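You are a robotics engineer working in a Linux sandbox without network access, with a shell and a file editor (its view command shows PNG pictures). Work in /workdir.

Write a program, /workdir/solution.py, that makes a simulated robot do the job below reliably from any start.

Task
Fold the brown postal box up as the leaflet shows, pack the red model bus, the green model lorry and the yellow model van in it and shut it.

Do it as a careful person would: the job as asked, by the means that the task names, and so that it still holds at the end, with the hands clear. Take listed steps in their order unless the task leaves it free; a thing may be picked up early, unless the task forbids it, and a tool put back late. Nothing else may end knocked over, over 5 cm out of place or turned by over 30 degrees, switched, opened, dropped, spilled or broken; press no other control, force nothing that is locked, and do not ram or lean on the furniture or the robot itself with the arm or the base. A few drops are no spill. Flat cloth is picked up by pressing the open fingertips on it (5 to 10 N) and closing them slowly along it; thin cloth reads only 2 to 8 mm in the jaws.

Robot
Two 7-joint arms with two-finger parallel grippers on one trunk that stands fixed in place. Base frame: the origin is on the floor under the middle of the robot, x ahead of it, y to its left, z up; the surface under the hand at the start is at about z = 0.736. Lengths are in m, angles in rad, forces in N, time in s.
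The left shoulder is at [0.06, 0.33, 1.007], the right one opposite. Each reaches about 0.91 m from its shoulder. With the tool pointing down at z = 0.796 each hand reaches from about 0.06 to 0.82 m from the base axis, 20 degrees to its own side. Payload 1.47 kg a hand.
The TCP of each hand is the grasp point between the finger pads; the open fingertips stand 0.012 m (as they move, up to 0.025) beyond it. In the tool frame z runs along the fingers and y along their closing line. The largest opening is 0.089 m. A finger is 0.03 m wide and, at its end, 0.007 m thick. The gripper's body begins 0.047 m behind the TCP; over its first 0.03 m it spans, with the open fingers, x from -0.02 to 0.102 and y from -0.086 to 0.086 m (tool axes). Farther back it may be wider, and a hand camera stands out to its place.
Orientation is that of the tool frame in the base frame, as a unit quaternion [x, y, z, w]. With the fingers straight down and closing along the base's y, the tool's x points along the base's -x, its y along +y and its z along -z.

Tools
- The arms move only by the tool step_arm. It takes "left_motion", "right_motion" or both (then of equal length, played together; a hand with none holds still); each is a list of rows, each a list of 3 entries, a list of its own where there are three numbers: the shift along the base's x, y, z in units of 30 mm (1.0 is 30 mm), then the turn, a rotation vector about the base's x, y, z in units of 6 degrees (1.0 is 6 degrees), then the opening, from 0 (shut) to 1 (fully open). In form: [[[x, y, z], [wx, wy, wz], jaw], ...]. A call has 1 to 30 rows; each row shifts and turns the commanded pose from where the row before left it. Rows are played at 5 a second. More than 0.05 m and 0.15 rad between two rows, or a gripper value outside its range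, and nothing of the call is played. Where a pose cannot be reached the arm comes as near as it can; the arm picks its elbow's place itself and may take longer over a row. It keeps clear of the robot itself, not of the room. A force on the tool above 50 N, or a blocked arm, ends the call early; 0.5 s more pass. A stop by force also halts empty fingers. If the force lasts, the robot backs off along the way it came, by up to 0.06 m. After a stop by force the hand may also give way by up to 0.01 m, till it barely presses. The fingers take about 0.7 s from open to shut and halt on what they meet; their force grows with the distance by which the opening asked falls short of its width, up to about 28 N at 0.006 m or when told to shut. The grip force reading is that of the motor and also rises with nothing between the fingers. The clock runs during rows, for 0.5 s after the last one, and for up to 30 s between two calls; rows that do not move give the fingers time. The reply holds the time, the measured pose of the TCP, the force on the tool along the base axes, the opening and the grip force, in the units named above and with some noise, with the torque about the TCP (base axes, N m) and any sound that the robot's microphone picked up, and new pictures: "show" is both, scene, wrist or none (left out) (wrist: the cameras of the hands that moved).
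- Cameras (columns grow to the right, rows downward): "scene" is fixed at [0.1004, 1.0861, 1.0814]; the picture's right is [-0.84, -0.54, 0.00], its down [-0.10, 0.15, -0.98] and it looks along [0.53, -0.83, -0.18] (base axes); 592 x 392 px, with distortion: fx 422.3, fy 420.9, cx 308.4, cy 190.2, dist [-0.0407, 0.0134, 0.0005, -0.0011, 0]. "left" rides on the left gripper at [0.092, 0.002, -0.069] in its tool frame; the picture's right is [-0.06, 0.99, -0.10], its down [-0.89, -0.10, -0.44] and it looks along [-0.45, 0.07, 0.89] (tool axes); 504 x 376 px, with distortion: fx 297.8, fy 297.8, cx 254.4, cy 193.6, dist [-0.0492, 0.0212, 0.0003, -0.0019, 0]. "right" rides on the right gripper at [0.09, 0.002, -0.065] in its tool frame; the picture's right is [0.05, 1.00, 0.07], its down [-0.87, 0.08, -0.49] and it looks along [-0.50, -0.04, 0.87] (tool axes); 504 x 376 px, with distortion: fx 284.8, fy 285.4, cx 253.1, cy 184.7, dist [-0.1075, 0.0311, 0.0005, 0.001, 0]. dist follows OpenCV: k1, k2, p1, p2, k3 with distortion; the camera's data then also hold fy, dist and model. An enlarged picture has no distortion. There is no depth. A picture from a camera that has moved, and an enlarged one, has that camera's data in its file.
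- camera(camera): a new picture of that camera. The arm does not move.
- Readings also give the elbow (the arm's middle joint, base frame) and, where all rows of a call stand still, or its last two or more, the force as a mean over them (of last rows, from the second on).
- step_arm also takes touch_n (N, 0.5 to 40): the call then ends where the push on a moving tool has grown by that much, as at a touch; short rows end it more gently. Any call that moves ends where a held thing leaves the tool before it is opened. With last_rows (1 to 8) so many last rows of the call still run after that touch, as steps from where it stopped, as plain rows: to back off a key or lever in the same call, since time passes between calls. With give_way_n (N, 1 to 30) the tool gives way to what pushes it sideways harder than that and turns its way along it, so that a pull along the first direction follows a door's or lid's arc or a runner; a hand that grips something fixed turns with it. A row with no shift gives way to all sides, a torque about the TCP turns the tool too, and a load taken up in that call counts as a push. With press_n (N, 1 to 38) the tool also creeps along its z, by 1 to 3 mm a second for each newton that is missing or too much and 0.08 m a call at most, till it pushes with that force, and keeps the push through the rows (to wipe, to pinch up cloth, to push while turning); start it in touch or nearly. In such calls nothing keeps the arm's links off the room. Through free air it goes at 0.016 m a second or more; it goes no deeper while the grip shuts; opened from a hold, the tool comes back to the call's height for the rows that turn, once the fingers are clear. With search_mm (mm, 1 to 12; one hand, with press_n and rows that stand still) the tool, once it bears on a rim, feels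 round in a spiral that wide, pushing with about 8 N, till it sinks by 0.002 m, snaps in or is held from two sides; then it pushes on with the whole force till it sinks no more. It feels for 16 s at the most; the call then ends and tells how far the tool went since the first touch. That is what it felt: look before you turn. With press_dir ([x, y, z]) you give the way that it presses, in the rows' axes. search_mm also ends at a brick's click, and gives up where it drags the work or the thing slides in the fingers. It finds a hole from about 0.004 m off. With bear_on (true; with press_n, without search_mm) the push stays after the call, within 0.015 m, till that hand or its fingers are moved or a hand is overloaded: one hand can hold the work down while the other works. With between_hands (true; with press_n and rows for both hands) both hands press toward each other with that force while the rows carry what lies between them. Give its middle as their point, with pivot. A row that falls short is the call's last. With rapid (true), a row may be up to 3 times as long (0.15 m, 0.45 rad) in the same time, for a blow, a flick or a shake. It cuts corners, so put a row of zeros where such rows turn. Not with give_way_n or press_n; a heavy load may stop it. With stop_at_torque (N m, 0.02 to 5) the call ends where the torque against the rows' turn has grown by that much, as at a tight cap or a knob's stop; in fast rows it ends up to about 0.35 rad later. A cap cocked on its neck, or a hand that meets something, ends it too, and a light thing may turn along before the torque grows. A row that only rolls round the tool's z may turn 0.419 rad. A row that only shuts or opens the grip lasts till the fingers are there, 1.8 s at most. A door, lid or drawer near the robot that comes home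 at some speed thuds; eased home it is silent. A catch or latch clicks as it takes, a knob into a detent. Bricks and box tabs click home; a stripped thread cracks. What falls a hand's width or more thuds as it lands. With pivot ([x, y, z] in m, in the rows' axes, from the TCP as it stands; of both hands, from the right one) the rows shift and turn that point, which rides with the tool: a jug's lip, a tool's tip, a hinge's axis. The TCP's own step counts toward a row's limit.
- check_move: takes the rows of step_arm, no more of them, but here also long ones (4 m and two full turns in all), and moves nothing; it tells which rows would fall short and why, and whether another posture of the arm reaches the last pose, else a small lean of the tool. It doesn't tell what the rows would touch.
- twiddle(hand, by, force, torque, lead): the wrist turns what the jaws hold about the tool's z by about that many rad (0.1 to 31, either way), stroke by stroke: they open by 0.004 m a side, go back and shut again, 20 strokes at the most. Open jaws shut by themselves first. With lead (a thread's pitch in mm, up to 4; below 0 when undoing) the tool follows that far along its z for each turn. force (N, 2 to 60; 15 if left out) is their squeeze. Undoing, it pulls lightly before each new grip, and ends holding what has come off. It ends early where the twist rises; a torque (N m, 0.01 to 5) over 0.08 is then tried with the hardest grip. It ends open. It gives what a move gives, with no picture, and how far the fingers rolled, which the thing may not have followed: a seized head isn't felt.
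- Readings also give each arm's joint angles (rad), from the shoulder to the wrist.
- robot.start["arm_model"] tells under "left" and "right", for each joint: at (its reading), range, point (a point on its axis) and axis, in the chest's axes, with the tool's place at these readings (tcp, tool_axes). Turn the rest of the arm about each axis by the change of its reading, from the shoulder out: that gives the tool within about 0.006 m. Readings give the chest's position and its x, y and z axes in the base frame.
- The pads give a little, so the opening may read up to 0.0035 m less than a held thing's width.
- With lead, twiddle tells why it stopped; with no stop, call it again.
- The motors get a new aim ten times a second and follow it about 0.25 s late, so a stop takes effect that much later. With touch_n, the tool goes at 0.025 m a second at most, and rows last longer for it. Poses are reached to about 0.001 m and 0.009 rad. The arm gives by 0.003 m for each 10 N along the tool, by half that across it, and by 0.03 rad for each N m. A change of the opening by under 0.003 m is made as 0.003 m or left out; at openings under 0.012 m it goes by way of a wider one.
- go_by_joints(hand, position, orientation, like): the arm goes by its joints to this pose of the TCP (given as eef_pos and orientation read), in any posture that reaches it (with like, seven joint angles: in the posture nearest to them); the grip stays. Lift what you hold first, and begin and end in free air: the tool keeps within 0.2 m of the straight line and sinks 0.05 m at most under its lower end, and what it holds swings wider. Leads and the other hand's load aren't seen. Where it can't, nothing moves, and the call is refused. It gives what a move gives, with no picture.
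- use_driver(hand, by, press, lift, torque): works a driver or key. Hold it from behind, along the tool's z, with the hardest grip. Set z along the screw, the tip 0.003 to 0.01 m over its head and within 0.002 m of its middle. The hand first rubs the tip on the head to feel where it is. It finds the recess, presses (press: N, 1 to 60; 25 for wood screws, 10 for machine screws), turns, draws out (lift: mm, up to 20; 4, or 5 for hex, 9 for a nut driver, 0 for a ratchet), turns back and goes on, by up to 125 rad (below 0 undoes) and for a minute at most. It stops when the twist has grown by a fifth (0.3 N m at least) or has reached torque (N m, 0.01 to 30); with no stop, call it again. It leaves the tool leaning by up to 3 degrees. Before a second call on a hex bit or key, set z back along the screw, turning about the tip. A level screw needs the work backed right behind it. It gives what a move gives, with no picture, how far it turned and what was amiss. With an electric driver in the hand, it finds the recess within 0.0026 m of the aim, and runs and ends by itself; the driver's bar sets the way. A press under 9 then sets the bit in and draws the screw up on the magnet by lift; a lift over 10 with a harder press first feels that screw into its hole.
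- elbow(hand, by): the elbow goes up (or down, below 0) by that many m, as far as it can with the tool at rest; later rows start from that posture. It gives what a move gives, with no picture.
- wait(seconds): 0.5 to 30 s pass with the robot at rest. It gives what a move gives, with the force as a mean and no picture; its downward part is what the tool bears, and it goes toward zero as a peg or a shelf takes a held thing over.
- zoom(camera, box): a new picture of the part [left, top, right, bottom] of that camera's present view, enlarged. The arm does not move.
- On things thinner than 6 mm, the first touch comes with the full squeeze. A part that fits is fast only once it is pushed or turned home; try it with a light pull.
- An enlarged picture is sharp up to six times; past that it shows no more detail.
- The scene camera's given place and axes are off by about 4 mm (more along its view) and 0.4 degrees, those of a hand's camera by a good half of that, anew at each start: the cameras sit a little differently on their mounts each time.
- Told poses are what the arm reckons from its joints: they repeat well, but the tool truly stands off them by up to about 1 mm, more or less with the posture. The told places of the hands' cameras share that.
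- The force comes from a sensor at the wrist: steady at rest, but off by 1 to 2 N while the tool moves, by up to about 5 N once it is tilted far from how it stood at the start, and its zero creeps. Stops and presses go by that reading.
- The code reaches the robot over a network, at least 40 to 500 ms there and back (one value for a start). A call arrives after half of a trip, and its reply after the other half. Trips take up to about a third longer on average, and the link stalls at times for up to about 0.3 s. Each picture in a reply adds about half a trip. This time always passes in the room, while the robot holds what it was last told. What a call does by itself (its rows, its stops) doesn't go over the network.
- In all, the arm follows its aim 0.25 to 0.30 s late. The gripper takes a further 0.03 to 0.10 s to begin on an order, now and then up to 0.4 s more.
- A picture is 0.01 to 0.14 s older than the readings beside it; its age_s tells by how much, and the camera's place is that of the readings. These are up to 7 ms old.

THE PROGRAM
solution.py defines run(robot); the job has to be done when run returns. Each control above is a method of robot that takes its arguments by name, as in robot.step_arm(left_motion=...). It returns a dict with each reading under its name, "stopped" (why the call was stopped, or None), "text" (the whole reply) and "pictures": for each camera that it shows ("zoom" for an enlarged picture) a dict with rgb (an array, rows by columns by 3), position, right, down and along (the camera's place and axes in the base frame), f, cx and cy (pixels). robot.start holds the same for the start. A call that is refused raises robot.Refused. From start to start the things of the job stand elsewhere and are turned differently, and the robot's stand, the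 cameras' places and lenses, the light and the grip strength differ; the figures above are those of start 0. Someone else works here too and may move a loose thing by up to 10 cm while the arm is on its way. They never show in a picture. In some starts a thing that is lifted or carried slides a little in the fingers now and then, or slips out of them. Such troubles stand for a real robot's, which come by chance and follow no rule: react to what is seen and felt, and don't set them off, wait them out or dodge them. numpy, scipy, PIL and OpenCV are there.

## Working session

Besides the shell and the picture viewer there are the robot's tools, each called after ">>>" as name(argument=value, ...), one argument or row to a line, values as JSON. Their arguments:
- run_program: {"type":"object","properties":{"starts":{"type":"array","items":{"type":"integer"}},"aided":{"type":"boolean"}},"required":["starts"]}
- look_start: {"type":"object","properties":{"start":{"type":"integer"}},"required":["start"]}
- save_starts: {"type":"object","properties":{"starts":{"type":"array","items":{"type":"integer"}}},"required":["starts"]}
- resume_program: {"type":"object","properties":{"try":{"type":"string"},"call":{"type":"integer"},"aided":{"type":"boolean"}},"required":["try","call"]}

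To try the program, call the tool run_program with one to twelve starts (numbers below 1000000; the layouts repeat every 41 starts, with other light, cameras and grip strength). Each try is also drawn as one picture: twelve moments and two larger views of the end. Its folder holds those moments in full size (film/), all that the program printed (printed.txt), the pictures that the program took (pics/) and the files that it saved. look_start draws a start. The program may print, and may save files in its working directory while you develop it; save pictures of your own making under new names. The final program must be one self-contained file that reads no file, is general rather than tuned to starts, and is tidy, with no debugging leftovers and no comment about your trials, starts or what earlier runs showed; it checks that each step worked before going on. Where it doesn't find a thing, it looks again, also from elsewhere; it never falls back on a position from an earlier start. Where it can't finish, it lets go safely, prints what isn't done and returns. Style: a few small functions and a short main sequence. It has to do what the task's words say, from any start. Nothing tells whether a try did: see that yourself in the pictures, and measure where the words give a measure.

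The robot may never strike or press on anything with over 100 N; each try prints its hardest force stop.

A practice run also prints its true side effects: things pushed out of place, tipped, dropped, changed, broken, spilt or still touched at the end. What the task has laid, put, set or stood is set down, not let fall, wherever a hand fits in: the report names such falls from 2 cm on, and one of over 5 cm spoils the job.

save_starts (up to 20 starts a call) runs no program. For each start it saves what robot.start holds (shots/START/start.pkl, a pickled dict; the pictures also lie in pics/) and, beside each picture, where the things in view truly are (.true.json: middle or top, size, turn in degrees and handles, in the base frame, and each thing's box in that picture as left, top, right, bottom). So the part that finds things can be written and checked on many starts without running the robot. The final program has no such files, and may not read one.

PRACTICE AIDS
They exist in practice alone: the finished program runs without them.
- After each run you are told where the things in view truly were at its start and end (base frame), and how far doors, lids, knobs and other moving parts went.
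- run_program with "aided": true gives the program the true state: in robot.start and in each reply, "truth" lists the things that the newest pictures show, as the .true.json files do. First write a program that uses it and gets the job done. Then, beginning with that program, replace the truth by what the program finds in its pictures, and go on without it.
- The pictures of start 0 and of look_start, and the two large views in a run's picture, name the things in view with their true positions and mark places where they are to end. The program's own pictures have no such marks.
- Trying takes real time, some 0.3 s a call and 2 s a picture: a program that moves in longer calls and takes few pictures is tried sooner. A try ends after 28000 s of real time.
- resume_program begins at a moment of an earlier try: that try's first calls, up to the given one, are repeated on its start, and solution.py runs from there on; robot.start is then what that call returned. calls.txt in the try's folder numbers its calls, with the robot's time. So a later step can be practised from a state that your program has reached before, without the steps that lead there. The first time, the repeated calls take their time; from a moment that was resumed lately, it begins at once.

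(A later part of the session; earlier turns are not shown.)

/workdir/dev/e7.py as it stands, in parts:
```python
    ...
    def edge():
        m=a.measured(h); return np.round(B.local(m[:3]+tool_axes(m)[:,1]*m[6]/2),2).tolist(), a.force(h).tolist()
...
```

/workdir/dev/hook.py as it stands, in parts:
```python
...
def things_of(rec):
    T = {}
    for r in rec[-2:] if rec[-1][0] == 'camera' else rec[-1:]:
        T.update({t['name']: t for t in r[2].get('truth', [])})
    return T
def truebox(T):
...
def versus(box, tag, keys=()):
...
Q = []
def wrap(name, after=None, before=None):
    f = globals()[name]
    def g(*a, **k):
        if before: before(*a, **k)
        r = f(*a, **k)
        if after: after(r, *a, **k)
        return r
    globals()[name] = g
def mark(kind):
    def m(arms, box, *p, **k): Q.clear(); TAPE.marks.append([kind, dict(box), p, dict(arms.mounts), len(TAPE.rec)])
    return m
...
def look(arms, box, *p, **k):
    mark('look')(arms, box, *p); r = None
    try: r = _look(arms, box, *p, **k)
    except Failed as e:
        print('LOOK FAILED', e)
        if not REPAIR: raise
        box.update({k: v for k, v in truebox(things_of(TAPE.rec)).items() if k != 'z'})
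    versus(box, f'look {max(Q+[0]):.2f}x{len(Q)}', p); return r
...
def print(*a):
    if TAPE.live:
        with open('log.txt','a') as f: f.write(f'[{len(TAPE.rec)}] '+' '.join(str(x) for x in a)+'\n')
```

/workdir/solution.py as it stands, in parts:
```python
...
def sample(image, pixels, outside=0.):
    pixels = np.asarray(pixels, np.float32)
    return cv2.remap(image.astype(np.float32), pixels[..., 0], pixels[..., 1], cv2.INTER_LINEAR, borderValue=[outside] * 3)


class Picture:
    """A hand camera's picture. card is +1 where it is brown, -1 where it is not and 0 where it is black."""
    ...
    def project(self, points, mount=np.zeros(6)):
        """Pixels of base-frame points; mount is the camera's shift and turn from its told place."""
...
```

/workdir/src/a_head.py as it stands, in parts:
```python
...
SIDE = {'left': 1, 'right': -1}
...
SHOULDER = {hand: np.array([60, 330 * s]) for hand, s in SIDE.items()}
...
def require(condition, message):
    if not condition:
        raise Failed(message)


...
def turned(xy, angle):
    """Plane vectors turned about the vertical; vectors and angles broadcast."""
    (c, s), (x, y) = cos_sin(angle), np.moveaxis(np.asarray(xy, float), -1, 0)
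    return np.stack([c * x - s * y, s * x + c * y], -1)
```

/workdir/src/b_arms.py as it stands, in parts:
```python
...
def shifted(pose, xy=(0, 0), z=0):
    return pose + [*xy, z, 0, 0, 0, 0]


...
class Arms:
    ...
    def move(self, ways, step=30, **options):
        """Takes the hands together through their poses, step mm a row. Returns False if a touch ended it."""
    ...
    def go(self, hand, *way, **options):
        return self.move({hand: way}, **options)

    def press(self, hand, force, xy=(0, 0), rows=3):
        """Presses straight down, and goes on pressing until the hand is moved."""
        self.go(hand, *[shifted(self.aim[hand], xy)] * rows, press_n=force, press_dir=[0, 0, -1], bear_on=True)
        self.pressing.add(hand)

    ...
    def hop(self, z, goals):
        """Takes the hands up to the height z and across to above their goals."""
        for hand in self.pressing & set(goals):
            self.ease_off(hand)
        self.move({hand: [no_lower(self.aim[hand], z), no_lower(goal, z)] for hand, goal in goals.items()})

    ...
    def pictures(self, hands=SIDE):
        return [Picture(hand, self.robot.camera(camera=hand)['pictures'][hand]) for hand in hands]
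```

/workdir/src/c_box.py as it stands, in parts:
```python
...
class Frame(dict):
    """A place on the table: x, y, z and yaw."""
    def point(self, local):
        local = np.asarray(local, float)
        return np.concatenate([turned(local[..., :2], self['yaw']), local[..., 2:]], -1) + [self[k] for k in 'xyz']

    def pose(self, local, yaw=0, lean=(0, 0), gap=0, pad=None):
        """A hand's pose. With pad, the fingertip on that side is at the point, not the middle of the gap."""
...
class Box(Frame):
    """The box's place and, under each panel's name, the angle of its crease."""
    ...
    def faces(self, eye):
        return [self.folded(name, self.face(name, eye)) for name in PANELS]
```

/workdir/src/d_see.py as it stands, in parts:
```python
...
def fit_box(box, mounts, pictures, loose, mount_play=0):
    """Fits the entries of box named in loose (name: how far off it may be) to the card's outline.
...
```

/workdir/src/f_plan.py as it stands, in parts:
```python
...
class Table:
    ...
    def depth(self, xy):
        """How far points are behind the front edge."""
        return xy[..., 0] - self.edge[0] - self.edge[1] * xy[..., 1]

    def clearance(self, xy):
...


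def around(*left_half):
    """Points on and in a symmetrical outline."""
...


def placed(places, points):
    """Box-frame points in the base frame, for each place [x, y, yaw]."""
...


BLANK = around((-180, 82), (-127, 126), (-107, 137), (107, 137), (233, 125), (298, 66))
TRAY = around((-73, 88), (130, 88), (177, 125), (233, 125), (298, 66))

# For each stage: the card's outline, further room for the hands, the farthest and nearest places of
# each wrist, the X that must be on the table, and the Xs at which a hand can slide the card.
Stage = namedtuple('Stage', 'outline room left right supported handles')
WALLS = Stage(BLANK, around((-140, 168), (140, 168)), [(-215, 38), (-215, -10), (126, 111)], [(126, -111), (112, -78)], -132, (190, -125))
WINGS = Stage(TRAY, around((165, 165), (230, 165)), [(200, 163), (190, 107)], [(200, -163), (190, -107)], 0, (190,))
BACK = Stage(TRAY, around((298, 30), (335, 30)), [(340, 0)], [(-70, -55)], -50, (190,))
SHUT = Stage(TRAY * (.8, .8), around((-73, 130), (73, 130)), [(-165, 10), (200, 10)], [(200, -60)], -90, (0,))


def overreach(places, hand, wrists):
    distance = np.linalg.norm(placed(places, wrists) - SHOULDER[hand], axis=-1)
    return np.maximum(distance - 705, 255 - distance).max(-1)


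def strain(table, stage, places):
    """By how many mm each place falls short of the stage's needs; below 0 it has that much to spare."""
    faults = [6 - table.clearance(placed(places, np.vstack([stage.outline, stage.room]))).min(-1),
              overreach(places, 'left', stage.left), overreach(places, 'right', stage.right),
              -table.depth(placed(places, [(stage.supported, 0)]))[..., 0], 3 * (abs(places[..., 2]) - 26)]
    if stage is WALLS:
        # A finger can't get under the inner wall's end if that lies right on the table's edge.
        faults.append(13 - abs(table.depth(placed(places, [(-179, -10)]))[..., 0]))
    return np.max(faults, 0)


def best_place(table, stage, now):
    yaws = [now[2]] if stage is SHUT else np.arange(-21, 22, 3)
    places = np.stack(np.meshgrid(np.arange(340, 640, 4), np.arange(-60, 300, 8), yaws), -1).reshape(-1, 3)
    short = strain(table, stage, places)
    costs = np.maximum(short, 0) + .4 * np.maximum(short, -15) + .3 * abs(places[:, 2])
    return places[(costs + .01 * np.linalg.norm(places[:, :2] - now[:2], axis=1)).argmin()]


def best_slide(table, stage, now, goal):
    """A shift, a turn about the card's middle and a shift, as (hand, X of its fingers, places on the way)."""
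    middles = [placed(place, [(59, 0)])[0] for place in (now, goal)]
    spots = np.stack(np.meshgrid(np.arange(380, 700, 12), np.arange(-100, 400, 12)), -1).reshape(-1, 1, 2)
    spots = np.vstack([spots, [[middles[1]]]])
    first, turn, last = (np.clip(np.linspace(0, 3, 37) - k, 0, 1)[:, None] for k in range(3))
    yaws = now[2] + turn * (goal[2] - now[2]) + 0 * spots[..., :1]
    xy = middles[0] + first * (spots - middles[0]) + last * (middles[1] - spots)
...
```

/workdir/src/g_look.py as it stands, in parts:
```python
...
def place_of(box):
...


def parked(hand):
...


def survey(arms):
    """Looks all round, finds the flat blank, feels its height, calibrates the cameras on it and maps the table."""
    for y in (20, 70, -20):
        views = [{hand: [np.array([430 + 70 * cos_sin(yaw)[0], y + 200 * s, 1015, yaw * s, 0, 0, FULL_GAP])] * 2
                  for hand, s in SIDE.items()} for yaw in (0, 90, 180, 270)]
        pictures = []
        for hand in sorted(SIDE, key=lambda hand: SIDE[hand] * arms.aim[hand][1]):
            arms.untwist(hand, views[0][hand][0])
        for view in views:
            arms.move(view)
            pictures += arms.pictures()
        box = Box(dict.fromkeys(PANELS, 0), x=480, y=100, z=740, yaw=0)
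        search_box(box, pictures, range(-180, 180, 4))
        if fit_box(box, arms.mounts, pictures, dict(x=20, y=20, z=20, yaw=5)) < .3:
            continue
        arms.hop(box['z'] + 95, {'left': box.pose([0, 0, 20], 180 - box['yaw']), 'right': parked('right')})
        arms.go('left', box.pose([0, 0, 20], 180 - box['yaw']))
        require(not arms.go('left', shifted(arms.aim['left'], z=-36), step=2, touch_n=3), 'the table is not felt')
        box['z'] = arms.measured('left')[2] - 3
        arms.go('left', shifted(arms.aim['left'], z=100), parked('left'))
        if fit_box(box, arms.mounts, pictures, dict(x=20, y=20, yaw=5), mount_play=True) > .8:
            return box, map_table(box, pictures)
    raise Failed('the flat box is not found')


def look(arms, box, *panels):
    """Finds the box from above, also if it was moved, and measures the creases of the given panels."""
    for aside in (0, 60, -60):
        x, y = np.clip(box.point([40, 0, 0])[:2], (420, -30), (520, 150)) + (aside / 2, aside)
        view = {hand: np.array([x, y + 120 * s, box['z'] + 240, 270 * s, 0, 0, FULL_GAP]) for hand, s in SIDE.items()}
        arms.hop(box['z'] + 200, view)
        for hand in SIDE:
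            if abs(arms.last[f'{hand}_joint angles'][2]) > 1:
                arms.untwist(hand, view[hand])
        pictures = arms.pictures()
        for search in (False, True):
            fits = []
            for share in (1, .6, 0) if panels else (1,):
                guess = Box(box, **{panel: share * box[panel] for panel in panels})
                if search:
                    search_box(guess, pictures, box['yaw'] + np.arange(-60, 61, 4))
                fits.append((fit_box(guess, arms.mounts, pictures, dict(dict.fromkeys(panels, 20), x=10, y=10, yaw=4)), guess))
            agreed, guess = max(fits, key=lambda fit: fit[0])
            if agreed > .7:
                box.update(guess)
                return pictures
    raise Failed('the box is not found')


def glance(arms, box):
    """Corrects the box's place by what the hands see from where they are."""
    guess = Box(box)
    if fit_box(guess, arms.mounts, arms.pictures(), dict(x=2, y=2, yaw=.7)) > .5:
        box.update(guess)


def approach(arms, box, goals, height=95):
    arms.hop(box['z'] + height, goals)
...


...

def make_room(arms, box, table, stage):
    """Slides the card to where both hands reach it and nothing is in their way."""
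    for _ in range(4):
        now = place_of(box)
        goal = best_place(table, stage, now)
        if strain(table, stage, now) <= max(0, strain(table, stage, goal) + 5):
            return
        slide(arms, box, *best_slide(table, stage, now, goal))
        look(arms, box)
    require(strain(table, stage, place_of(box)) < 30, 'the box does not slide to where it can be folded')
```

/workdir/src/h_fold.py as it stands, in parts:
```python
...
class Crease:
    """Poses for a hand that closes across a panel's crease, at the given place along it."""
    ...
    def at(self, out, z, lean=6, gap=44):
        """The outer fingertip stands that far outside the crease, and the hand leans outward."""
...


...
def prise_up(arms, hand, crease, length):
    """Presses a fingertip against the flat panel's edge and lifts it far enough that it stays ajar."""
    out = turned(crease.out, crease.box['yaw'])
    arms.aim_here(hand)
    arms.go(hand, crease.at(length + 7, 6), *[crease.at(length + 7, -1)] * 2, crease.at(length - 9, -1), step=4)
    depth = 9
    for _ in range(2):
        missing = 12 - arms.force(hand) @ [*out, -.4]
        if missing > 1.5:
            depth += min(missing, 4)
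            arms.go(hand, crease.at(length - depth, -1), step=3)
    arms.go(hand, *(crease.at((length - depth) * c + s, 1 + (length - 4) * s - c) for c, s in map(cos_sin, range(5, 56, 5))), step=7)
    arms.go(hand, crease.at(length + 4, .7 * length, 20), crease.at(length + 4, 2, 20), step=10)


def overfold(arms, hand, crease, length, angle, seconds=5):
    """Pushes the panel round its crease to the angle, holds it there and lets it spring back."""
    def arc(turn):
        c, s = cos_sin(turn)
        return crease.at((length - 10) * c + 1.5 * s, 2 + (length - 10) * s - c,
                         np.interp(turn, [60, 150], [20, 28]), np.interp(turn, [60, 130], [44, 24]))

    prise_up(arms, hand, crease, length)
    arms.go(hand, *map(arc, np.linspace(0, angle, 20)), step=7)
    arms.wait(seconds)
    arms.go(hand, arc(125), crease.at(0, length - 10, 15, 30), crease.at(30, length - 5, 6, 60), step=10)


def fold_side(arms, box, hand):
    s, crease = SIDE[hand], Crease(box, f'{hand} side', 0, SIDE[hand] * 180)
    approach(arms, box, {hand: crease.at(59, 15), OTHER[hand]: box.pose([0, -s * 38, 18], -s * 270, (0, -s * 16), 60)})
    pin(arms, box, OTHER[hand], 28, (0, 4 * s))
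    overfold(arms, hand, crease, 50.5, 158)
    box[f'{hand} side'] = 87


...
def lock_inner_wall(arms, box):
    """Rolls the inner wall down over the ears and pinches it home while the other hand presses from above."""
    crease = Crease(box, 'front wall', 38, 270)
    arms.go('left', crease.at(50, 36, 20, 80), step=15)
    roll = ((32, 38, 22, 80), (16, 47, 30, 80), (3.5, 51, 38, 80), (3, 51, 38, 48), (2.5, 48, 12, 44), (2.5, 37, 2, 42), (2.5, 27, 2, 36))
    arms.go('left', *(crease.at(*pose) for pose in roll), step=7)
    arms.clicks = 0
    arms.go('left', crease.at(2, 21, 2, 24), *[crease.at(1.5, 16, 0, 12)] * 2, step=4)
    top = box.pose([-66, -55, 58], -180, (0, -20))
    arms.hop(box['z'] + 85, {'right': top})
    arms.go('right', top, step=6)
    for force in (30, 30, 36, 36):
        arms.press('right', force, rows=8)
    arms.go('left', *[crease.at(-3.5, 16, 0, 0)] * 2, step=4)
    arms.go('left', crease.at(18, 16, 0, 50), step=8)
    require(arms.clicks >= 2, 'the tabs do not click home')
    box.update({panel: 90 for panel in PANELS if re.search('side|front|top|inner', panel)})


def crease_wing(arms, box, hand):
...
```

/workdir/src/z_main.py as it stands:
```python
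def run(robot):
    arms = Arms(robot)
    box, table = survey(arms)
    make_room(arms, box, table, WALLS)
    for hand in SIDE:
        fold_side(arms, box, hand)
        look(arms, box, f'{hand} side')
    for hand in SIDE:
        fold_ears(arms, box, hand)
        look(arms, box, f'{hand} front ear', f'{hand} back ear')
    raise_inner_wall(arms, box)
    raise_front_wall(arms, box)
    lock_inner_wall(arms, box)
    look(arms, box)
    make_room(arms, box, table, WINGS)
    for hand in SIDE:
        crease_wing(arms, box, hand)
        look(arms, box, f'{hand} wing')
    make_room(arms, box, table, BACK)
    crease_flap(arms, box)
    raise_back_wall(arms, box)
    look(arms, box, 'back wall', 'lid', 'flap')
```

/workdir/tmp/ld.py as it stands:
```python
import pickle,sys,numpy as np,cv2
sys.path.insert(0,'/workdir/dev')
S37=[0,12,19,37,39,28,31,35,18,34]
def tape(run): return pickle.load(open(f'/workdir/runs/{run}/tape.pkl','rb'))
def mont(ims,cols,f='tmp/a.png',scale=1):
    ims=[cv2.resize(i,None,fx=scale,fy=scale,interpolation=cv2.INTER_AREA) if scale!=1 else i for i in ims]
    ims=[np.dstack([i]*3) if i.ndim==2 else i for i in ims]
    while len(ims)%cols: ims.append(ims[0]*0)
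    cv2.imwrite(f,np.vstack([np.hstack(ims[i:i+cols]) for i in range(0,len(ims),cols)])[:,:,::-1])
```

```bash
cd /workdir && python3 - <<'E'
p='src/f_plan.py'; s=open(p).read()
a=s.index('# For each stage')
s=s[:a]+'''# For each stage: the card's outline, further room for the hands, the farthest and nearest places of
# each wrist, and the X that must be on the table.
Stage = namedtuple('Stage', 'outline room left right supported')
WALLS = Stage(BLANK, around((-140, 168), (140, 168)), [(-215, 38), (-215, -10), (126, 111)], [(126, -111), (112, -78)], -132)
WINGS = Stage(TRAY, around((180, 145), (230, 145)), [(200, 163), (190, 107)], [(200, -163), (190, -107)], 0)
BACK = Stage(TRAY, around((298, 30), (320, 30)), [(340, 0)], [(-70, -55)], -50)
SHUT = Stage(TRAY * (.8, .8), around((-73, 130), (73, 130)), [(-165, -10), (200, -10)], [(185, -110)], -60)
MIDDLE = (59, 0)


def overreach(hand, wrists):
    distance = np.linalg.norm(wrists - SHOULDER[hand], axis=-1)
    return np.maximum(distance - 705, 255 - distance).max(-1)


def turning_overreach(middles):
    return np.max([overreach(hand, middles[..., None, :] + [(-55, 135 * s), (55, 135 * s)]) for hand, s in SIDE.items()], 0)


def strain(table, stage, places):
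    """How badly each place suits the stage: about 1.4 for each mm that it falls short, and below 0 with some to spare."""
    faults = [6 - table.clearance(placed(places, np.vstack([stage.outline, stage.room]))).min(-1),
              overreach('left', placed(places, stage.left)), overreach('right', placed(places, stage.right)),
              -table.depth(placed(places, [(stage.supported, 0)]))[..., 0], 3 * (abs(places[..., 2]) - 26)]
    if stage is WALLS:
        # A finger can't get at the inner wall's end if that lies right on the table's edge.
        faults.append(9 - abs(table.depth(placed(places, [(-178, -10)]))[..., 0]))
    short = np.max(faults, 0)
    return np.maximum(short, 0) + .4 * np.maximum(short, -15) + .3 * abs(places[..., 2])


def best_place(table, stage, now):
    places = np.stack(np.meshgrid(np.arange(340, 640, 4), np.arange(-60, 300, 8), np.arange(-21, 22, 3)), -1).reshape(-1, 3)
    return places[(strain(table, stage, places) + .01 * np.linalg.norm(places[:, :2] - now[:2], axis=1)).argmin()]


def turning_spot(table, now, goal):
    """Where to turn the blank about its middle, so that it brushes nothing on its way to the goal."""
    start, end = placed(np.array([now, goal]), [MIDDLE])[:, 0]
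    spots = np.stack(np.meshgrid(np.arange(380, 700, 12), np.arange(-100, 400, 12)), -1).reshape(-1, 1, 2)
    first, turn, last = (np.clip(np.linspace(0, 3, 37) - k, 0, 1)[:, None] for k in range(3))
    xy = start + first * (spots - start) + last * (end - spots)
    card = xy[..., None, :] + turned(BLANK - MIDDLE, now[2] + turn * (goal[2] - now[2]))
    costs = (np.maximum(15 - table.clearance(card).min(-1), 0) ** 2 + .1 * np.maximum(-table.depth(card).min(-1), 0)).mean(1)
    costs += .01 * np.linalg.norm(np.diff(xy, axis=1), axis=2).sum(1)
    costs += 100 * np.maximum(np.maximum(turning_overreach(spots) + 20, 110 - table.depth(spots)), 0)[:, 0]
    return spots[costs.argmin(), 0]


'''
open(p,'w').write(s)
p='src/g_look.py'; s=open(p).read()
a=s.index('def glance')
s=s[:a]+'''def approach(arms, box, goals):
    """Takes the hands over the box and, if it is still in its place, down to their goals."""
    arms.hop(box.clear_height(), goals)
    guess = Box(box)
    agreed = fit_box(guess, arms.mounts, arms.pictures(), dict(x=2, y=2, yaw=.7))
    require(agreed > .3 and abs(place_of(guess) - place_of(box)).max() < 5, 'the box has been moved')
    arms.move({hand: [goal] for hand, goal in goals.items()})


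def slide_blank(arms, box, to, turn):
    """Presses shut fingers on the flat blank and takes its middle toward a point; two hands can also turn it."""
    middle = box.point([*MIDDLE, 0])[:2]
    sides = SIDE
    if turning_overreach(np.array([middle, to])).max() > 0:
        sides, turn = {min(SIDE, key=lambda hand: overreach(hand, np.array([middle, to]))): 0}, 0
    ways = {hand: [np.array([*middle + share * (to - middle) + turned((0, 100 * side), (share - .6) * turn),
                             box['z'] - 1, 270 * SIDE[hand], 0, 10 * side, 0])
                   for share in np.linspace(0, 1.2, 7)] for hand, side in sides.items()}  # The card lags by a sixth.
    approach(arms, box, {hand: shifted(ways[hand][0], z=16) if hand in ways else parked(hand) for hand in SIDE})
    arms.move({hand: [way[0]] * 2 for hand, way in ways.items()}, step=5)
    arms.move({hand: [*way, way[-1], shifted(way[-1], z=30)] for hand, way in ways.items()}, step=10)


def place_blank(arms, box, table):
    """Slides the flat blank to where both hands reach it and nothing is in their way."""
    goal = best_place(table, WALLS, place_of(box))
    spot = turning_spot(table, place_of(box), goal)
    for _ in range(9):
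        if strain(table, WALLS, place_of(box)) < strain(table, WALLS, goal) + 6:
            break
        turn = goal[2] - box['yaw']
        if abs(turn) < 12:
            slide_blank(arms, box, placed(goal, [MIDDLE])[0], turn)
        else:
            arrived = np.linalg.norm(box.point([*MIDDLE, 0])[:2] - spot) < 20
            slide_blank(arms, box, spot, np.clip(turn, -55, 55) * arrived)
        box['yaw'] += 0
        look(arms, box)
    require(strain(table, WALLS, place_of(box)) < 40, 'the blank does not slide to where it can be folded')


def place_tray(arms, box, table, stage):
    """Takes the tray by a side wall to a place that suits the stage."""
    goal = best_place(table, stage, place_of(box))
    if strain(table, stage, place_of(box)) < strain(table, stage, goal) + 4:
        return
    way = [Frame(x=x, y=y, z=box['z'], yaw=yaw).pose([30, 86, 34], 180) for x, y, yaw in np.linspace(place_of(box), goal, 5)]
    start, end = (np.append(pose[:6], 36) for pose in (way[0], way[-1]))
    approach(arms, box, {'left': start, 'right': parked('right')})
    arms.go('left', way[0], way[0], *way, way[-1], end, end, step=10)
    box['x'], box['y'], box['yaw'] = goal
    look(arms, box)


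'''
s=s.replace("        box['yaw'] += 0\n","").replace("arms.hop(box['z'] + 200, view)","arms.hop(box.clear_height(), view)").replace("arms.hop(box['z'] + 95, {","arms.hop(box.clear_height(), {").replace("np.arange(-60, 61, 4)","np.arange(-72, 73, 4)")
open(p,'w').write(s)
p='src/c_box.py'; s=open(p).read()
s=s.rstrip('\n')+'''

    def clear_height(self):
        """A height at which the fingertips pass over the box and the things beside it."""
        return max(self['z'] + 50, np.vstack(self.faces(0))[:, 2].max()) + 40


'''
open(p,'w').write(s)
p='src/h_fold.py'; s=open(p).read()
s=s.replace("crease.at(length + 7, 6), *[crease.at(length + 7, -1)] * 2, crease.at(length - 9, -1)","crease.at(length + 7, 1), crease.at(length + 2, 1), *[crease.at(length + 2, -1)] * 2, crease.at(length - 9, -1)")
s=s.replace("    box[f'{hand} side'] = 87\n","    box.update({f'{hand} side': 87, f'{hand} front ear': -22, f'{hand} back ear': -22})\n")
s=s.replace("    arms.go(hand, *map(arc, np.linspace(0, angle, 20)), step=7)\n","    require(arms.go(hand, *map(arc, np.linspace(0, angle, 20)), step=7, touch_n=35), 'a panel jams')\n")
a=s.index("    arms.clicks = 0"); b=s.index("    require(arms.clicks")
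s=s[:a]+'''    arms.clicks = 0
    arms.go('left', crease.at(2, 21, 2, 24), *[crease.at(1.5, 16, 0, 12)] * 2, step=4)
    top = box.pose([-66, -55, 58], -180, (0, -20))
    for _ in range(3):
        arms.hop(box['z'] + 85, {'right': top})
        arms.go('right', top, step=6)
        arms.press('right', 12, rows=6)
        arms.go('left', *[crease.at(-3.5, 13, 0, 0)] * 2, step=4)
        arms.press('right', 35, rows=10)
        arms.go('left', *[crease.at(18, 16, 0, 50)] * 4, step=8)
        if arms.clicks >= 2:
            break
'''+s[b:]
open(p,'w').write(s)
p='src/z_main.py'; s=open(p).read()
s=s.replace("make_room(arms, box, table, WALLS)","place_blank(arms, box, table)").replace("make_room","place_tray").replace("look(arms, box, f'{hand} side')","look(arms, box, f'{hand} side', f'{hand} front ear', f'{hand} back ear')")
open(p,'w').write(s)
p='dev/hook.py'; s=open(p).read()
import re
s=re.sub(r"wrap\('glance'.*\n","wrap('approach', lambda r, arms, box, *a: Q[-1] < .6 and versus(box, f'  glance {Q[-1]:.2f}'), lambda arms, box, g: mark('glance')(arms, box))\n",s)
s=re.sub(r"wrap\('best_slide'.*\n","wrap('best_place', lambda r, table, stage, now: print('goal', r.round(), 'strain', strain(table, stage, now).round(), strain(table, stage, r).round()))\nwrap('slide_blank', None, lambda arms, box, to, turn: print('  slide', (to - box.point([59,0,0])[:2]).round(), round(turn)))\nwrap('prise_up', lambda r, *a: (lambda v: v < 16 and print('  ajar', v))(truebox(things_of(TAPE.rec)).get(a[2].panel, 99)))\n",s)
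s=s.replace("Q = []\n","Q = []\n_ci = Crease.__init__\ndef _ci2(self, box, panel, *a): _ci(self, box, panel, *a); self.panel = panel\nCrease.__init__ = _ci2\n")
open(p,'w').write(s)
E
./mk2 1 && python3 - <<'E'
import sys; sys.path[:0]=['/workdir/tmp']
from ld import *
ims=[]
for s in S37:
    st,rec=tape(f'037_start{s}'); im=rec[4][2]['pictures']['right']['rgb']; ims.append(im[20:290,118:388])
mont(ims,5,scale=1.25)
E
```

```text
(no output)
```

View /workdir/tmp/a.png

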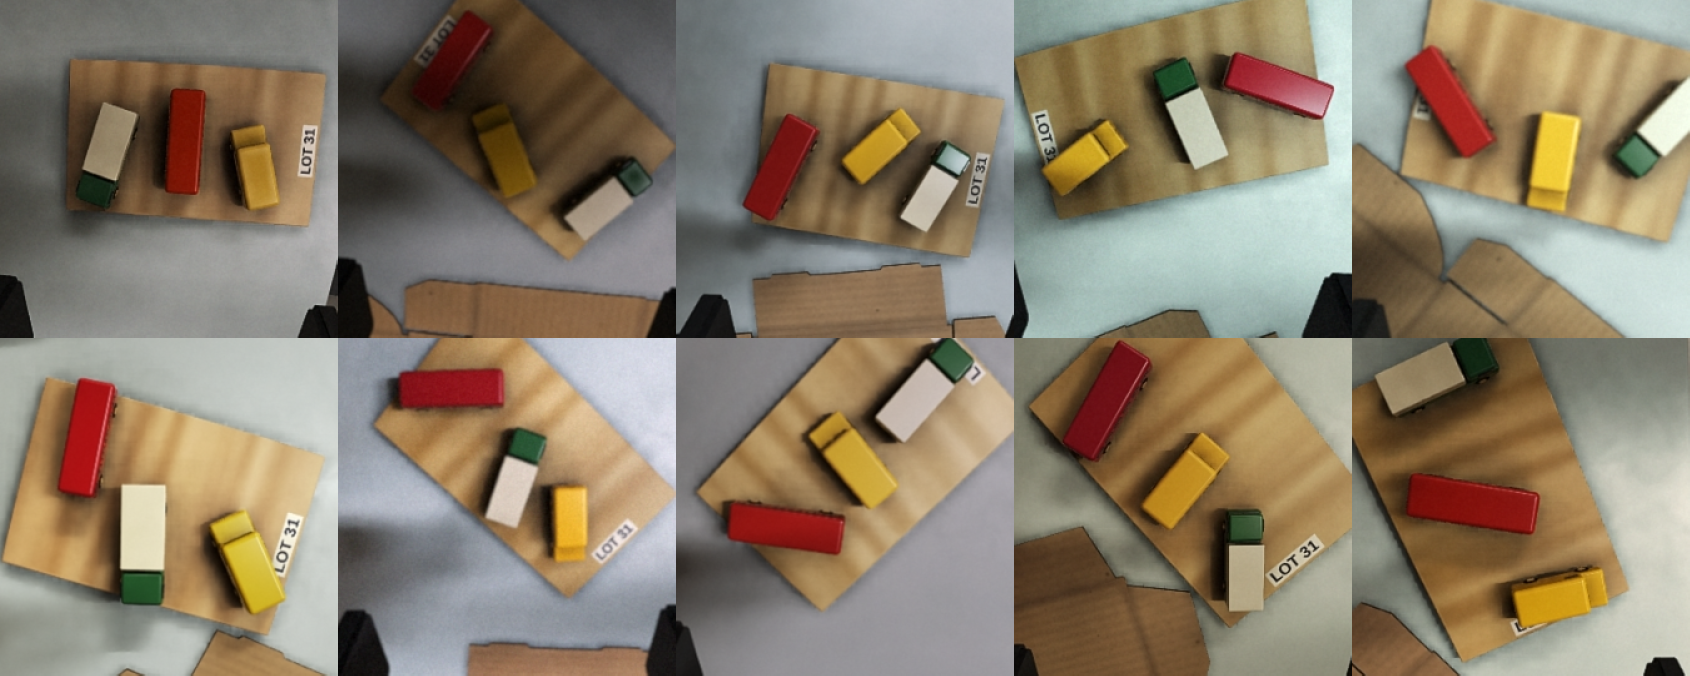

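>>> run_program(
  starts=[19,39,35],
  aided=true,
)

```text
start 19: the program ran to its end; ended at 185 s after 100 calls; force stops 0; side effects: none; picture: runs/041_start19/film.png
truly, at the start (base frame, m): brown postal box middle [0.401, 0.238, 0.742], turned 6.0 degrees; red model bus middle [0.47, -0.027, 0.761], turned -117.0 degrees; brown postal box inside top [0.401, 0.24, 0.743], turned 6.0 degrees; green model lorry middle [0.355, -0.016, 0.76], turned -119.0 degrees; yellow model van middle [0.395, -0.044, 0.761], turned -137.0 degrees; model board middle [0.4, -0.031, 0.745], turned -98.0 degrees; brown postal box front wall middle [0.412, 0.142, 0.742], turned to -0.0 degrees (shut 90.0, open 0.0); brown postal box back wall middle [0.39, 0.335, 0.742], turned to -0.0 degrees (shut 90.0, open 0.0); brown postal box left side middle [0.289, 0.226, 0.742], turned to -0.0 degrees (shut 90.0, open 0.0); brown postal box right side middle [0.512, 0.251, 0.742], turned to -0.0 degrees (shut 90.0, open 0.0); brown postal box wall top middle [0.415, 0.113, 0.742], turned to -0.0 degrees (shut 90.0, open 0.0); brown postal box left front ear middle [0.301, 0.129, 0.742], turned to -0.0 degrees (shut 90.0, open 0.0); brown postal box right front ear middle [0.523, 0.154, 0.742], turned to -0.0 degrees (shut 90.0, open 0.0); brown postal box left back ear middle [0.279, 0.322, 0.742], turned to 0.0 degrees (shut 90.0, open 0.0); brown postal box inner wall middle [0.418, 0.085, 0.742], turned to -0.0 degrees (shut 90.0, open 0.0); brown postal box right back ear middle [0.501, 0.347, 0.742], turned to 0.0 degrees (shut 90.0, open 0.0)
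truly, at the end (base frame, m): brown postal box middle [0.439, 0.209, 0.742], turned -103.0 degrees; red model bus middle [0.47, -0.027, 0.761], turned -117.0 degrees; brown postal box inside top [0.441, 0.209, 0.743], turned -103.0 degrees; green model lorry middle [0.355, -0.016, 0.76], turned -119.0 degrees; yellow model van middle [0.395, -0.044, 0.761], turned -137.0 degrees; brown postal box left side middle [0.463, 0.318, 0.742], turned to 0.0 degrees (shut 90.0, open 0.0); brown postal box right back ear middle [0.509, 0.078, 0.742], turned to 0.0 degrees (shut 90.0, open 0.0); brown postal box left back ear middle [0.558, 0.297, 0.742], turned to 0.0 degrees (shut 90.0, open 0.0); model board middle [0.4, -0.031, 0.745], turned -98.0 degrees; brown postal box right side middle [0.414, 0.099, 0.742], turned to 0.0 degrees (shut 90.0, open 0.0); brown postal box back wall middle [0.534, 0.188, 0.742], turned to 0.0 degrees (shut 90.0, open 0.0); brown postal box right lid wing middle [0.604, 0.068, 0.742], turned to -0.0 degrees (shut 90.0, open 0.0); brown postal box left front ear middle [0.368, 0.34, 0.742], turned to 0.0 degrees (shut 90.0, open 0.0); brown postal box front wall middle [0.344, 0.23, 0.742], turned to 0.0 degrees (shut 90.0, open 0.0); brown postal box wall top middle [0.316, 0.236, 0.742], turned to -0.0 degrees (shut 90.0, open 0.0); brown postal box left lid wing middle [0.649, 0.266, 0.742], turned to 0.0 degrees (shut 90.0, open 0.0)
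truly, parts that move: brown postal box front wall turns from 90 (shut) to 0 (open) degrees: -0 at the start, -0 to -0 on the way, 0 at the end; brown postal box back wall turns from 90 (shut) to 0 (open) degrees: -0 at the start, -0 to -0 on the way, 0 at the end; brown postal box left side turns from 90 (shut) to 0 (open) degrees: -0 at the start, -0 to 0.1 on the way, 0 at the end; brown postal box right side turns from 90 (shut) to 0 (open) degrees: -0 at the start, -0 to 0.1 on the way, 0 at the end; brown postal box wall top turns from 90 (shut) to 0 (open) degrees: -0 at the start, -0 to -0 on the way, -0 at the end; brown postal box left front ear turns from 90 (shut) to 0 (open) degrees: -0 at the start, -0 to -0 on the way, 0 at the end; brown postal box right front ear turns from 90 (shut) to 0 (open) degrees: -0 at the start, -0 to 0.1 on the way, 0 at the end; brown postal box left back ear turns from 90 (shut) to 0 (open) degrees: 0 at the start, -0.1 to 0.1 on the way, 0 at the end

start 39: the program ran to its end; ended at 499 s after 236 calls; force stops 1, the hardest at 53 N; side effects: none; picture: runs/041_start39/film.png
truly, at the start (base frame, m): brown postal box middle [0.502, -0.038, 0.746], turned -141.0 degrees; red model bus middle [0.472, -0.306, 0.765], turned 110.0 degrees; brown postal box inside top [0.503, -0.039, 0.748], turned -141.0 degrees; green model lorry middle [0.349, -0.264, 0.764], turned 36.0 degrees; yellow model van middle [0.418, -0.257, 0.765], turned 69.0 degrees; brown postal box front wall middle [0.442, 0.038, 0.746], turned to -0.0 degrees (shut 90.0, open 0.0); brown postal box wall top middle [0.424, 0.061, 0.746], turned to -0.0 degrees (shut 90.0, open 0.0); brown postal box inner wall middle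 [0.406, 0.083, 0.746], turned to -0.0 degrees (shut 90.0, open 0.0); brown postal box right front ear middle [0.354, -0.031, 0.746], turned to -0.0 degrees (shut 90.0, open 0.0); brown postal box left front ear middle [0.529, 0.108, 0.746], turned to -0.0 degrees (shut 90.0, open 0.0); light tent light switch middle [0.409, -0.598, 0.85], turned to -10.0 degrees (shut -10.0, open 10.0); brown postal box right side middle [0.415, -0.108, 0.746], turned to -0.0 degrees (shut 90.0, open 0.0); brown postal box left side middle [0.59, 0.032, 0.746], turned to -0.0 degrees (shut 90.0, open 0.0); brown postal box back wall middle [0.563, -0.114, 0.746], turned to -0.0 degrees (shut 90.0, open 0.0); model board middle [0.412, -0.284, 0.749], turned 64.0 degrees; brown postal box right back ear middle [0.475, -0.183, 0.746], turned to 0.0 degrees (shut 90.0, open 0.0)
truly, at the end (base frame, m): brown postal box middle [0.356, 0.06, 0.746], turned -89.0 degrees; red model bus middle [0.472, -0.306, 0.765], turned 110.0 degrees; brown postal box inside top [0.358, 0.06, 0.748], turned -89.0 degrees; green model lorry middle [0.349, -0.264, 0.764], turned 36.0 degrees; yellow model van middle [0.418, -0.257, 0.765], turned 69.0 degrees; brown postal box wall top middle [0.288, 0.059, 0.798], turned to 86.3 degrees (shut 90.0, open 0.0); brown postal box left lid wing middle [0.514, 0.141, 0.832], turned to 96.9 degrees (shut 90.0, open 0.0); brown postal box lid flap middle [0.577, 0.062, 0.874], turned to 55.5 degrees (shut 90.0, open 0.0); brown postal box inner wall middle [0.292, 0.059, 0.773], turned to 92.9 degrees (shut 90.0, open 0.0); brown postal box lid middle [0.524, 0.061, 0.814], turned to 1.3 degrees (shut 90.0, open 0.0); brown postal box front wall middle [0.284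, 0.059, 0.772], turned to 89.4 degrees (shut 90.0, open 0.0); brown postal box right side middle [0.357, -0.027, 0.772], turned to 89.0 degrees (shut 90.0, open 0.0); brown postal box right lid wing middle [0.516, -0.018, 0.832], turned to 96.7 degrees (shut 90.0, open 0.0); brown postal box right back ear middle [0.428, 0.002, 0.772], turned to 84.2 degrees (shut 90.0, open 0.0); brown postal box left back ear middle [0.426, 0.119, 0.772], turned to 84.6 degrees (shut 90.0, open 0.0); brown postal box left side middle [0.355, 0.146, 0.772], turned to 89.3 degrees (shut 90.0, open 0.0)
truly, parts that move: brown postal box front wall turns from 90 (shut) to 0 (open) degrees: -0 at the start, -0 to 90.6 on the way, 89.4 at the end; brown postal box wall top turns from 90 (shut) to 0 (open) degrees: -0 at the start, -0.7 to 87.6 on the way, 86.3 at the end; brown postal box inner wall turns from 90 (shut) to 0 (open) degrees: -0 at the start, -1.2 to 144 on the way, 92.9 at the end; brown postal box right front ear turns from 90 (shut) to 0 (open) degrees: -0 at the start, -46.3 to 159.5 on the way, 89.6 at the end; brown postal box left front ear turns from 90 (shut) to 0 (open) degrees: -0 at the start, -45.2 to 158.5 on the way, 89.6 at the end; light tent light switch turns from -10 (shut) to 10 (open) degrees: -10 at the start, -10 to -10 on the way, -10 at the end; brown postal box right side turns from 90 (shut) to 0 (open) degrees: -0 at the start, -0 to 151.3 on the way, 89 at the end; brown postal box left side turns from 90 (shut) to 0 (open) degrees: -0 at the start, -0 to 151 on the way, 89.3 at the end

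start 35: the program ran to its end; ended at 86 s after 51 calls; force stops 1, the hardest at 50 N; side effects: flat box is still touched; flat box lid is still touched; picture: runs/041_start35/film.png
truly, at the start (base frame, m): brown postal box middle [0.495, 0.128, 0.738], turned 60.0 degrees; red model bus middle [0.396, -0.155, 0.756], turned -9.0 degrees; brown postal box inside top [0.494, 0.129, 0.739], turned 60.0 degrees; green model lorry middle [0.313, -0.236, 0.756], turned -132.0 degrees; yellow model van middle [0.355, -0.195, 0.756], turned -51.0 degrees; brown postal box back wall middle [0.411, 0.176, 0.738], turned to -0.0 degrees (shut 90.0, open 0.0); brown postal box left back ear middle [0.356, 0.078, 0.738], turned to 0.0 degrees (shut 90.0, open 0.0); brown postal box left side middle [0.44, 0.03, 0.738], turned to -0.0 degrees (shut 90.0, open 0.0); brown postal box right back ear middle [0.467, 0.273, 0.738], turned to 0.0 degrees (shut 90.0, open 0.0); brown postal box lid middle [0.331, 0.221, 0.738], turned to 0.0 degrees (shut 90.0, open 0.0); brown postal box right side middle [0.551, 0.225, 0.738], turned to -0.0 degrees (shut 90.0, open 0.0); brown postal box front wall middle [0.58, 0.08, 0.738], turned to -0.0 degrees (shut 90.0, open 0.0); brown postal box left lid wing middle [0.278, 0.135, 0.738], turned to 0.0 degrees (shut 90.0, open 0.0); model board middle [0.351, -0.199, 0.741], turned -46.0 degrees; brown postal box right lid wing middle [0.378, 0.311, 0.738], turned to 0.0 degrees (shut 90.0, open 0.0); brown postal box left front ear middle [0.525, -0.018, 0.738], turned to -0.0 degrees (shut 90.0, open 0.0)
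truly, at the end (base frame, m): brown postal box middle [0.421, 0.124, 0.738], turned 23.0 degrees; red model bus middle [0.396, -0.155, 0.756], turned -9.0 degrees; brown postal box inside top [0.42, 0.125, 0.739], turned 23.0 degrees; green model lorry middle [0.313, -0.236, 0.756], turned -132.0 degrees; yellow model van middle [0.355, -0.195, 0.756], turned -51.0 degrees; brown postal box lid middle [0.346, 0.297, 0.738], turned to 0.0 degrees (shut 90.0, open 0.0); brown postal box front wall middle [0.46, 0.035, 0.738], turned to 0.0 degrees (shut 90.0, open 0.0); brown postal box back wall middle [0.382, 0.213, 0.738], turned to -0.0 degrees (shut 90.0, open 0.0); brown postal box wall top middle [0.471, 0.008, 0.738], turned to 0.0 degrees (shut 90.0, open 0.0); brown postal box left lid wing middle [0.252, 0.26, 0.738], turned to 0.1 degrees (shut 90.0, open 0.0); brown postal box right side middle [0.524, 0.168, 0.738], turned to 0.0 degrees (shut 90.0, open 0.0); brown postal box inner wall middle [0.482, -0.018, 0.738], turned to 0.0 degrees (shut 90.0, open 0.0); brown postal box right front ear middle [0.562, 0.079, 0.738], turned to 0.1 degrees (shut 90.0, open 0.0); brown postal box right lid wing middle [0.437, 0.341, 0.738], turned to 0.1 degrees (shut 90.0, open 0.0); brown postal box lid flap middle [0.311, 0.378, 0.738], turned to 0.1 degrees (shut 90.0, open 0.0); brown postal box left back ear middle [0.28, 0.168, 0.738], turned to 0.1 degrees (shut 90.0, open 0.0)
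truly, parts that move: brown postal box back wall turns from 90 (shut) to 0 (open) degrees: -0 at the start, -0 to -0 on the way, -0 at the end; brown postal box left back ear turns from 90 (shut) to 0 (open) degrees: 0 at the start, 0 to 0.1 on the way, 0.1 at the end; brown postal box left side turns from 90 (shut) to 0 (open) degrees: -0 at the start, -0 to -0 on the way, 0 at the end; brown postal box right back ear turns from 90 (shut) to 0 (open) degrees: 0 at the start, -0.1 to 0 on the way, 0 at the end; brown postal box lid turns from 90 (shut) to 0 (open) degrees: 0 at the start, 0 to 0 on the way, 0 at the end; brown postal box right side turns from 90 (shut) to 0 (open) degrees: -0 at the start, -0 to -0 on the way, 0 at the end; brown postal box front wall turns from 90 (shut) to 0 (open) degrees: -0 at the start, -0 to -0 on the way, 0 at the end; brown postal box left lid wing turns from 90 (shut) to 0 (open) degrees: 0 at the start, 0 to 0.1 on the way, 0.1 at the end
```

```bash
cd /workdir; for s in 19 39 35; do echo == $s; cat runs/041_start$s/log.txt; done; python3 - <<'E'
import sys; sys.path[:0]=['/workdir','/workdir/tmp']
from ld import *
import solution as S
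for s in S37:
    st,rec=tape(f'037_start{s}'); p=S.Picture('right',rec[4][2]['pictures']['right']); T={t['name']:t for t in rec[4][2]['truth']}
    o=f'{s}'
    for n,(a,b) in (('red model bus',(-25,25)),('yellow model van',(-20,20)),('green model lorry',(18,28)),('green model lorry',(-25,5))):
        t=T[n]; F=S.Frame(x=t['centre'][0]*1e3,y=t['centre'][1]*1e3,z=t['foot_top_z'][1]*1e3,yaw=t['yaw'])
        g=np.stack(np.meshgrid(np.arange(a,b),np.arange(-8,9),[0]),-1)[:,:,0]
        c=np.median(S.sample(p.rgb,p.project(F.point(g))).reshape(-1,3),0); o+=f' | {c[0]:.0f} {c[1]/c[0]:.2f} {c[2]/c[0]:.2f}'
    w=p.rgb[(p.warmth>.2)&(p.warmth<.55)&(p.rgb[...,0]>40)]; o+=f' | wood b/r {np.percentile(w[:,2]/w[:,0],[3,50]).round(2)} table g/r {np.percentile((p.rgb[...,1]/(p.rgb[...,0]+1))[p.rgb[...,0]>50],97):.2f}'
    print(o)
E
```

```text
== 19
[18] survey 1.00 dz 0.1 edge 200 at [401. 238.  97.]
[18] goal [492 196 -21] strain 325.0 36.0
[18]   slide [-14.  12.] -55
[27] look 1.00x2 at 395,246,71 e -0.5,-0.1,-0.2
[27]   slide [-34.   7.] 0
[36] look 0.98x1 at 362,255,71 e -0.8,-0.4,0.3
[36]   slide [-1. -2.] -55
[45] look 0.99x2 at 353,271,35 e -0.3,0.1,-0.1
[45]   slide [-21.   3.] 0
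[54] look 0.99x1 at 333,276,35 e -0.6,-0.2,-0.1
[54]   slide [-1. -2.] -55
[63] look 0.99x2 at 332,312,-5 e -0.3,0.1,0.2
[63]   slide [-11.   1.] -16
[72] look 0.99x1 at 330,323,-15 e 0.4,0.4,0.1
[72]   slide [ 160. -133.] -6
[82] look 1.00x2 at 437,218,-15 e -0.5,0.3,0.1
[82]   slide [ 53. -28.] -6
[91] look 0.99x1 at 438,213,-14 e -1.0,0.4,0.1
[91]   slide [ 52. -25.] -7
[100] look 1.00x1 at 439,209,-13 e -0.4,0.2,0.2
[100] FAILED the blank does not slide to where it can be folded place_blank>look>look
[100] end None {'LS': 0, 'RS': 0, 'LFE': 0, 'LBE': 0, 'RBE': 0, 'FW': 0, 'WT': 0, 'BW': 0, 'LW': 0, 'RW': 0, 'x': 439, 'y': 209, 'yaw': -13, 'z': 740}
== 39
[18] survey 1.00 dz 0.8 edge 286 at [501. -37. -52.]
[18] goal [432  20  -6] strain 123.0 -3.0
[18]   slide [-134.  164.] 0
[29] look 0.96x2 at 370,139,-54 e 0.9,-0.3,-0.1
[29]   slide [ -1. -10.] 48
[38] look 0.97x2 at 353,100,-17 e -0.1,-0.2,-0.2
[38]   slide [ 81. -69.] 11
[47] look 1.00x2 at 441,16,-8 e -1.1,-0.2,-0.1
[47]   slide [-8.  6.] 2
[56] look 0.99x1 at 434,20,-6 e -0.6,-0.3,0.1
[74] look 0.99x3 at 434,19,-6 e -0.6,-0.5,0.1 LS 86/88 LFE -22/-21 LBE -22/-21
[93] look 0.97x3 at 435,20,-6 e -0.9,-0.5,-0.1 RS 84/88 RFE -20/-22 RBE -20/-22
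[111] look 0.98x3 at 435,19,-6 e -0.9,0.0,-0.1 LFE 79/83 LBE 79/83
[129] look 0.98x3 at 435,19,-6 e -0.7,0.1,-0.1 RFE 85/83 RBE 79/83
[157]    ! lock_inner_wall heard: click, click
[162] look 0.92x1 at 434,18,-6 e -0.8,0.7,-0.4
[162] goal [340 -60   0] strain 1.0 -6.0
[170] look 0.92x1 at 340,-60,-0 e -0.4,0.4,-0.1
[189] look 0.90x3 at 341,-60,-0 e -0.4,0.6,-0.3 LW 93/97
[208] look 0.91x3 at 341,-60,-0 e -0.5,0.7,-0.1 RW 93/97
[208] goal [356  60   0] strain 40.0 -6.0
[216] look 0.93x1 at 357,59,0 e -0.9,0.6,-0.4
[236]    ! look>look stops so far: 1, the hardest at 53 N
[236]    ! look>look stopped in row 22 (right hand): the force on the tool passed its limit at 53 N (the readings are from after the stop) (hand on the other arm); the com
[236] LOOK FAILED stopped in row 22 (right hand): the force on the tool passed its limit at 53 N (the readings are from after the stop) (hand on the other arm); the commanded pose is now the measured one
[236] look 0.00x0 at 356,60,1 e 0.0,0.0,0.0 BW 35/nan LID 1/1 FL 56/56
[236] end 499.4 {'RS': 89, 'LFE': 90, 'RFE': 90, 'RBE': 84, 'FW': 89, 'WT': 86, 'IW': 93, 'LID': 1, 'FL': 56, 'LW': 97, 'RW': 97, 'x': 356, 'y': 60, 'yaw': 1, 'z': 744}
== 35
[18] survey 1.00 dz -0.8 edge 206 at [496. 128. 150.]
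[18] goal [476 100   0] strain 568.0 -6.0
[18]   slide [-52.  19.] 0
[27] look 0.99x2 at 452,147,150 e -0.8,-0.0,0.1
[27]   slide [-9. -0.] -55
[36] look 1.00x2 at 438,117,115 e -0.2,-0.4,-0.1
[36]   slide [-22.   5.] 0
[45] look 1.00x1 at 419,123,114 e -0.4,-0.4,0.3
[45]   slide [-3. -1.] -55
[51]    ! place_blank>slide_blank stops so far: 1, the hardest at 50 N
[51]    ! place_blank>slide_blank stopped in row 4 (left hand): the force on the tool passed its limit at 50 N (the readings are from after the stop); the commanded pose is now the mea
[51] FAILED stopped in row 4 (left hand): the force on the tool passed its limit at 50 N (the readings are from after the stop); the commanded pose is now the measured one place_blank>slide_blank
[51] end 86.3 {'RS': 0, 'RFE': 0, 'LBE': 0, 'FW': 0, 'WT': 0, 'IW': 0, 'BW': 0, 'LID': 0, 'FL': 0, 'LW': 0, 'RW': 0, 'x': 421, 'y': 124, 'yaw': 113, 'z': 736}
0 | 119 0.17 0.03 | 173 0.74 0.25 | 19 1.96 1.06 | 149 0.89 0.70 | wood b/r [0.36 0.51] table g/r 1.01
12 | 65 0.13 0.10 | 87 0.68 0.07 | 46 1.34 1.09 | 165 0.90 0.79 | wood b/r [0.36 0.49] table g/r 1.01
19 | 114 0.16 0.15 | 194 0.77 0.18 | 149 1.15 1.12 | 196 0.96 0.88 | wood b/r [0.48 0.59] table g/r 1.07
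37 | 172 0.38 0.43 | 192 0.79 0.17 | 28 2.69 1.39 | 198 1.03 0.92 | wood b/r [0.38 0.6 ] table g/r 1.15
39 | 168 0.21 0.18 | 242 0.85 0.23 | 83 1.52 1.14 | 243 1.03 0.95 | wood b/r [0.5  0.57] table g/r 1.10
28 | 170 0.10 0.11 | 214 0.89 0.27 | 35 2.35 1.14 | 229 0.97 0.83 | wood b/r [0.37 0.49] table g/r 1.03
31 | 143 0.13 0.19 | 238 0.76 0.20 | 41 2.06 1.26 | 219 0.93 0.87 | wood b/r [0.41 0.57] table g/r 1.04
35 | 147 0.15 0.13 | 204 0.81 0.27 | 58 1.56 1.06 | 199 0.94 0.89 | wood b/r [0.31 0.52] table g/r 0.99
18 | 108 0.14 0.20 | 190 0.72 0.16 | 55 1.50 0.90 | 181 0.93 0.75 | wood b/r [0.36 0.44] table g/r 1.01
34 | 131 0.13 0.09 | 208 0.75 0.09 | 16 2.37 1.16 | 145 0.88 0.65 | wood b/r [0.33 0.45] table g/r 1.03
```

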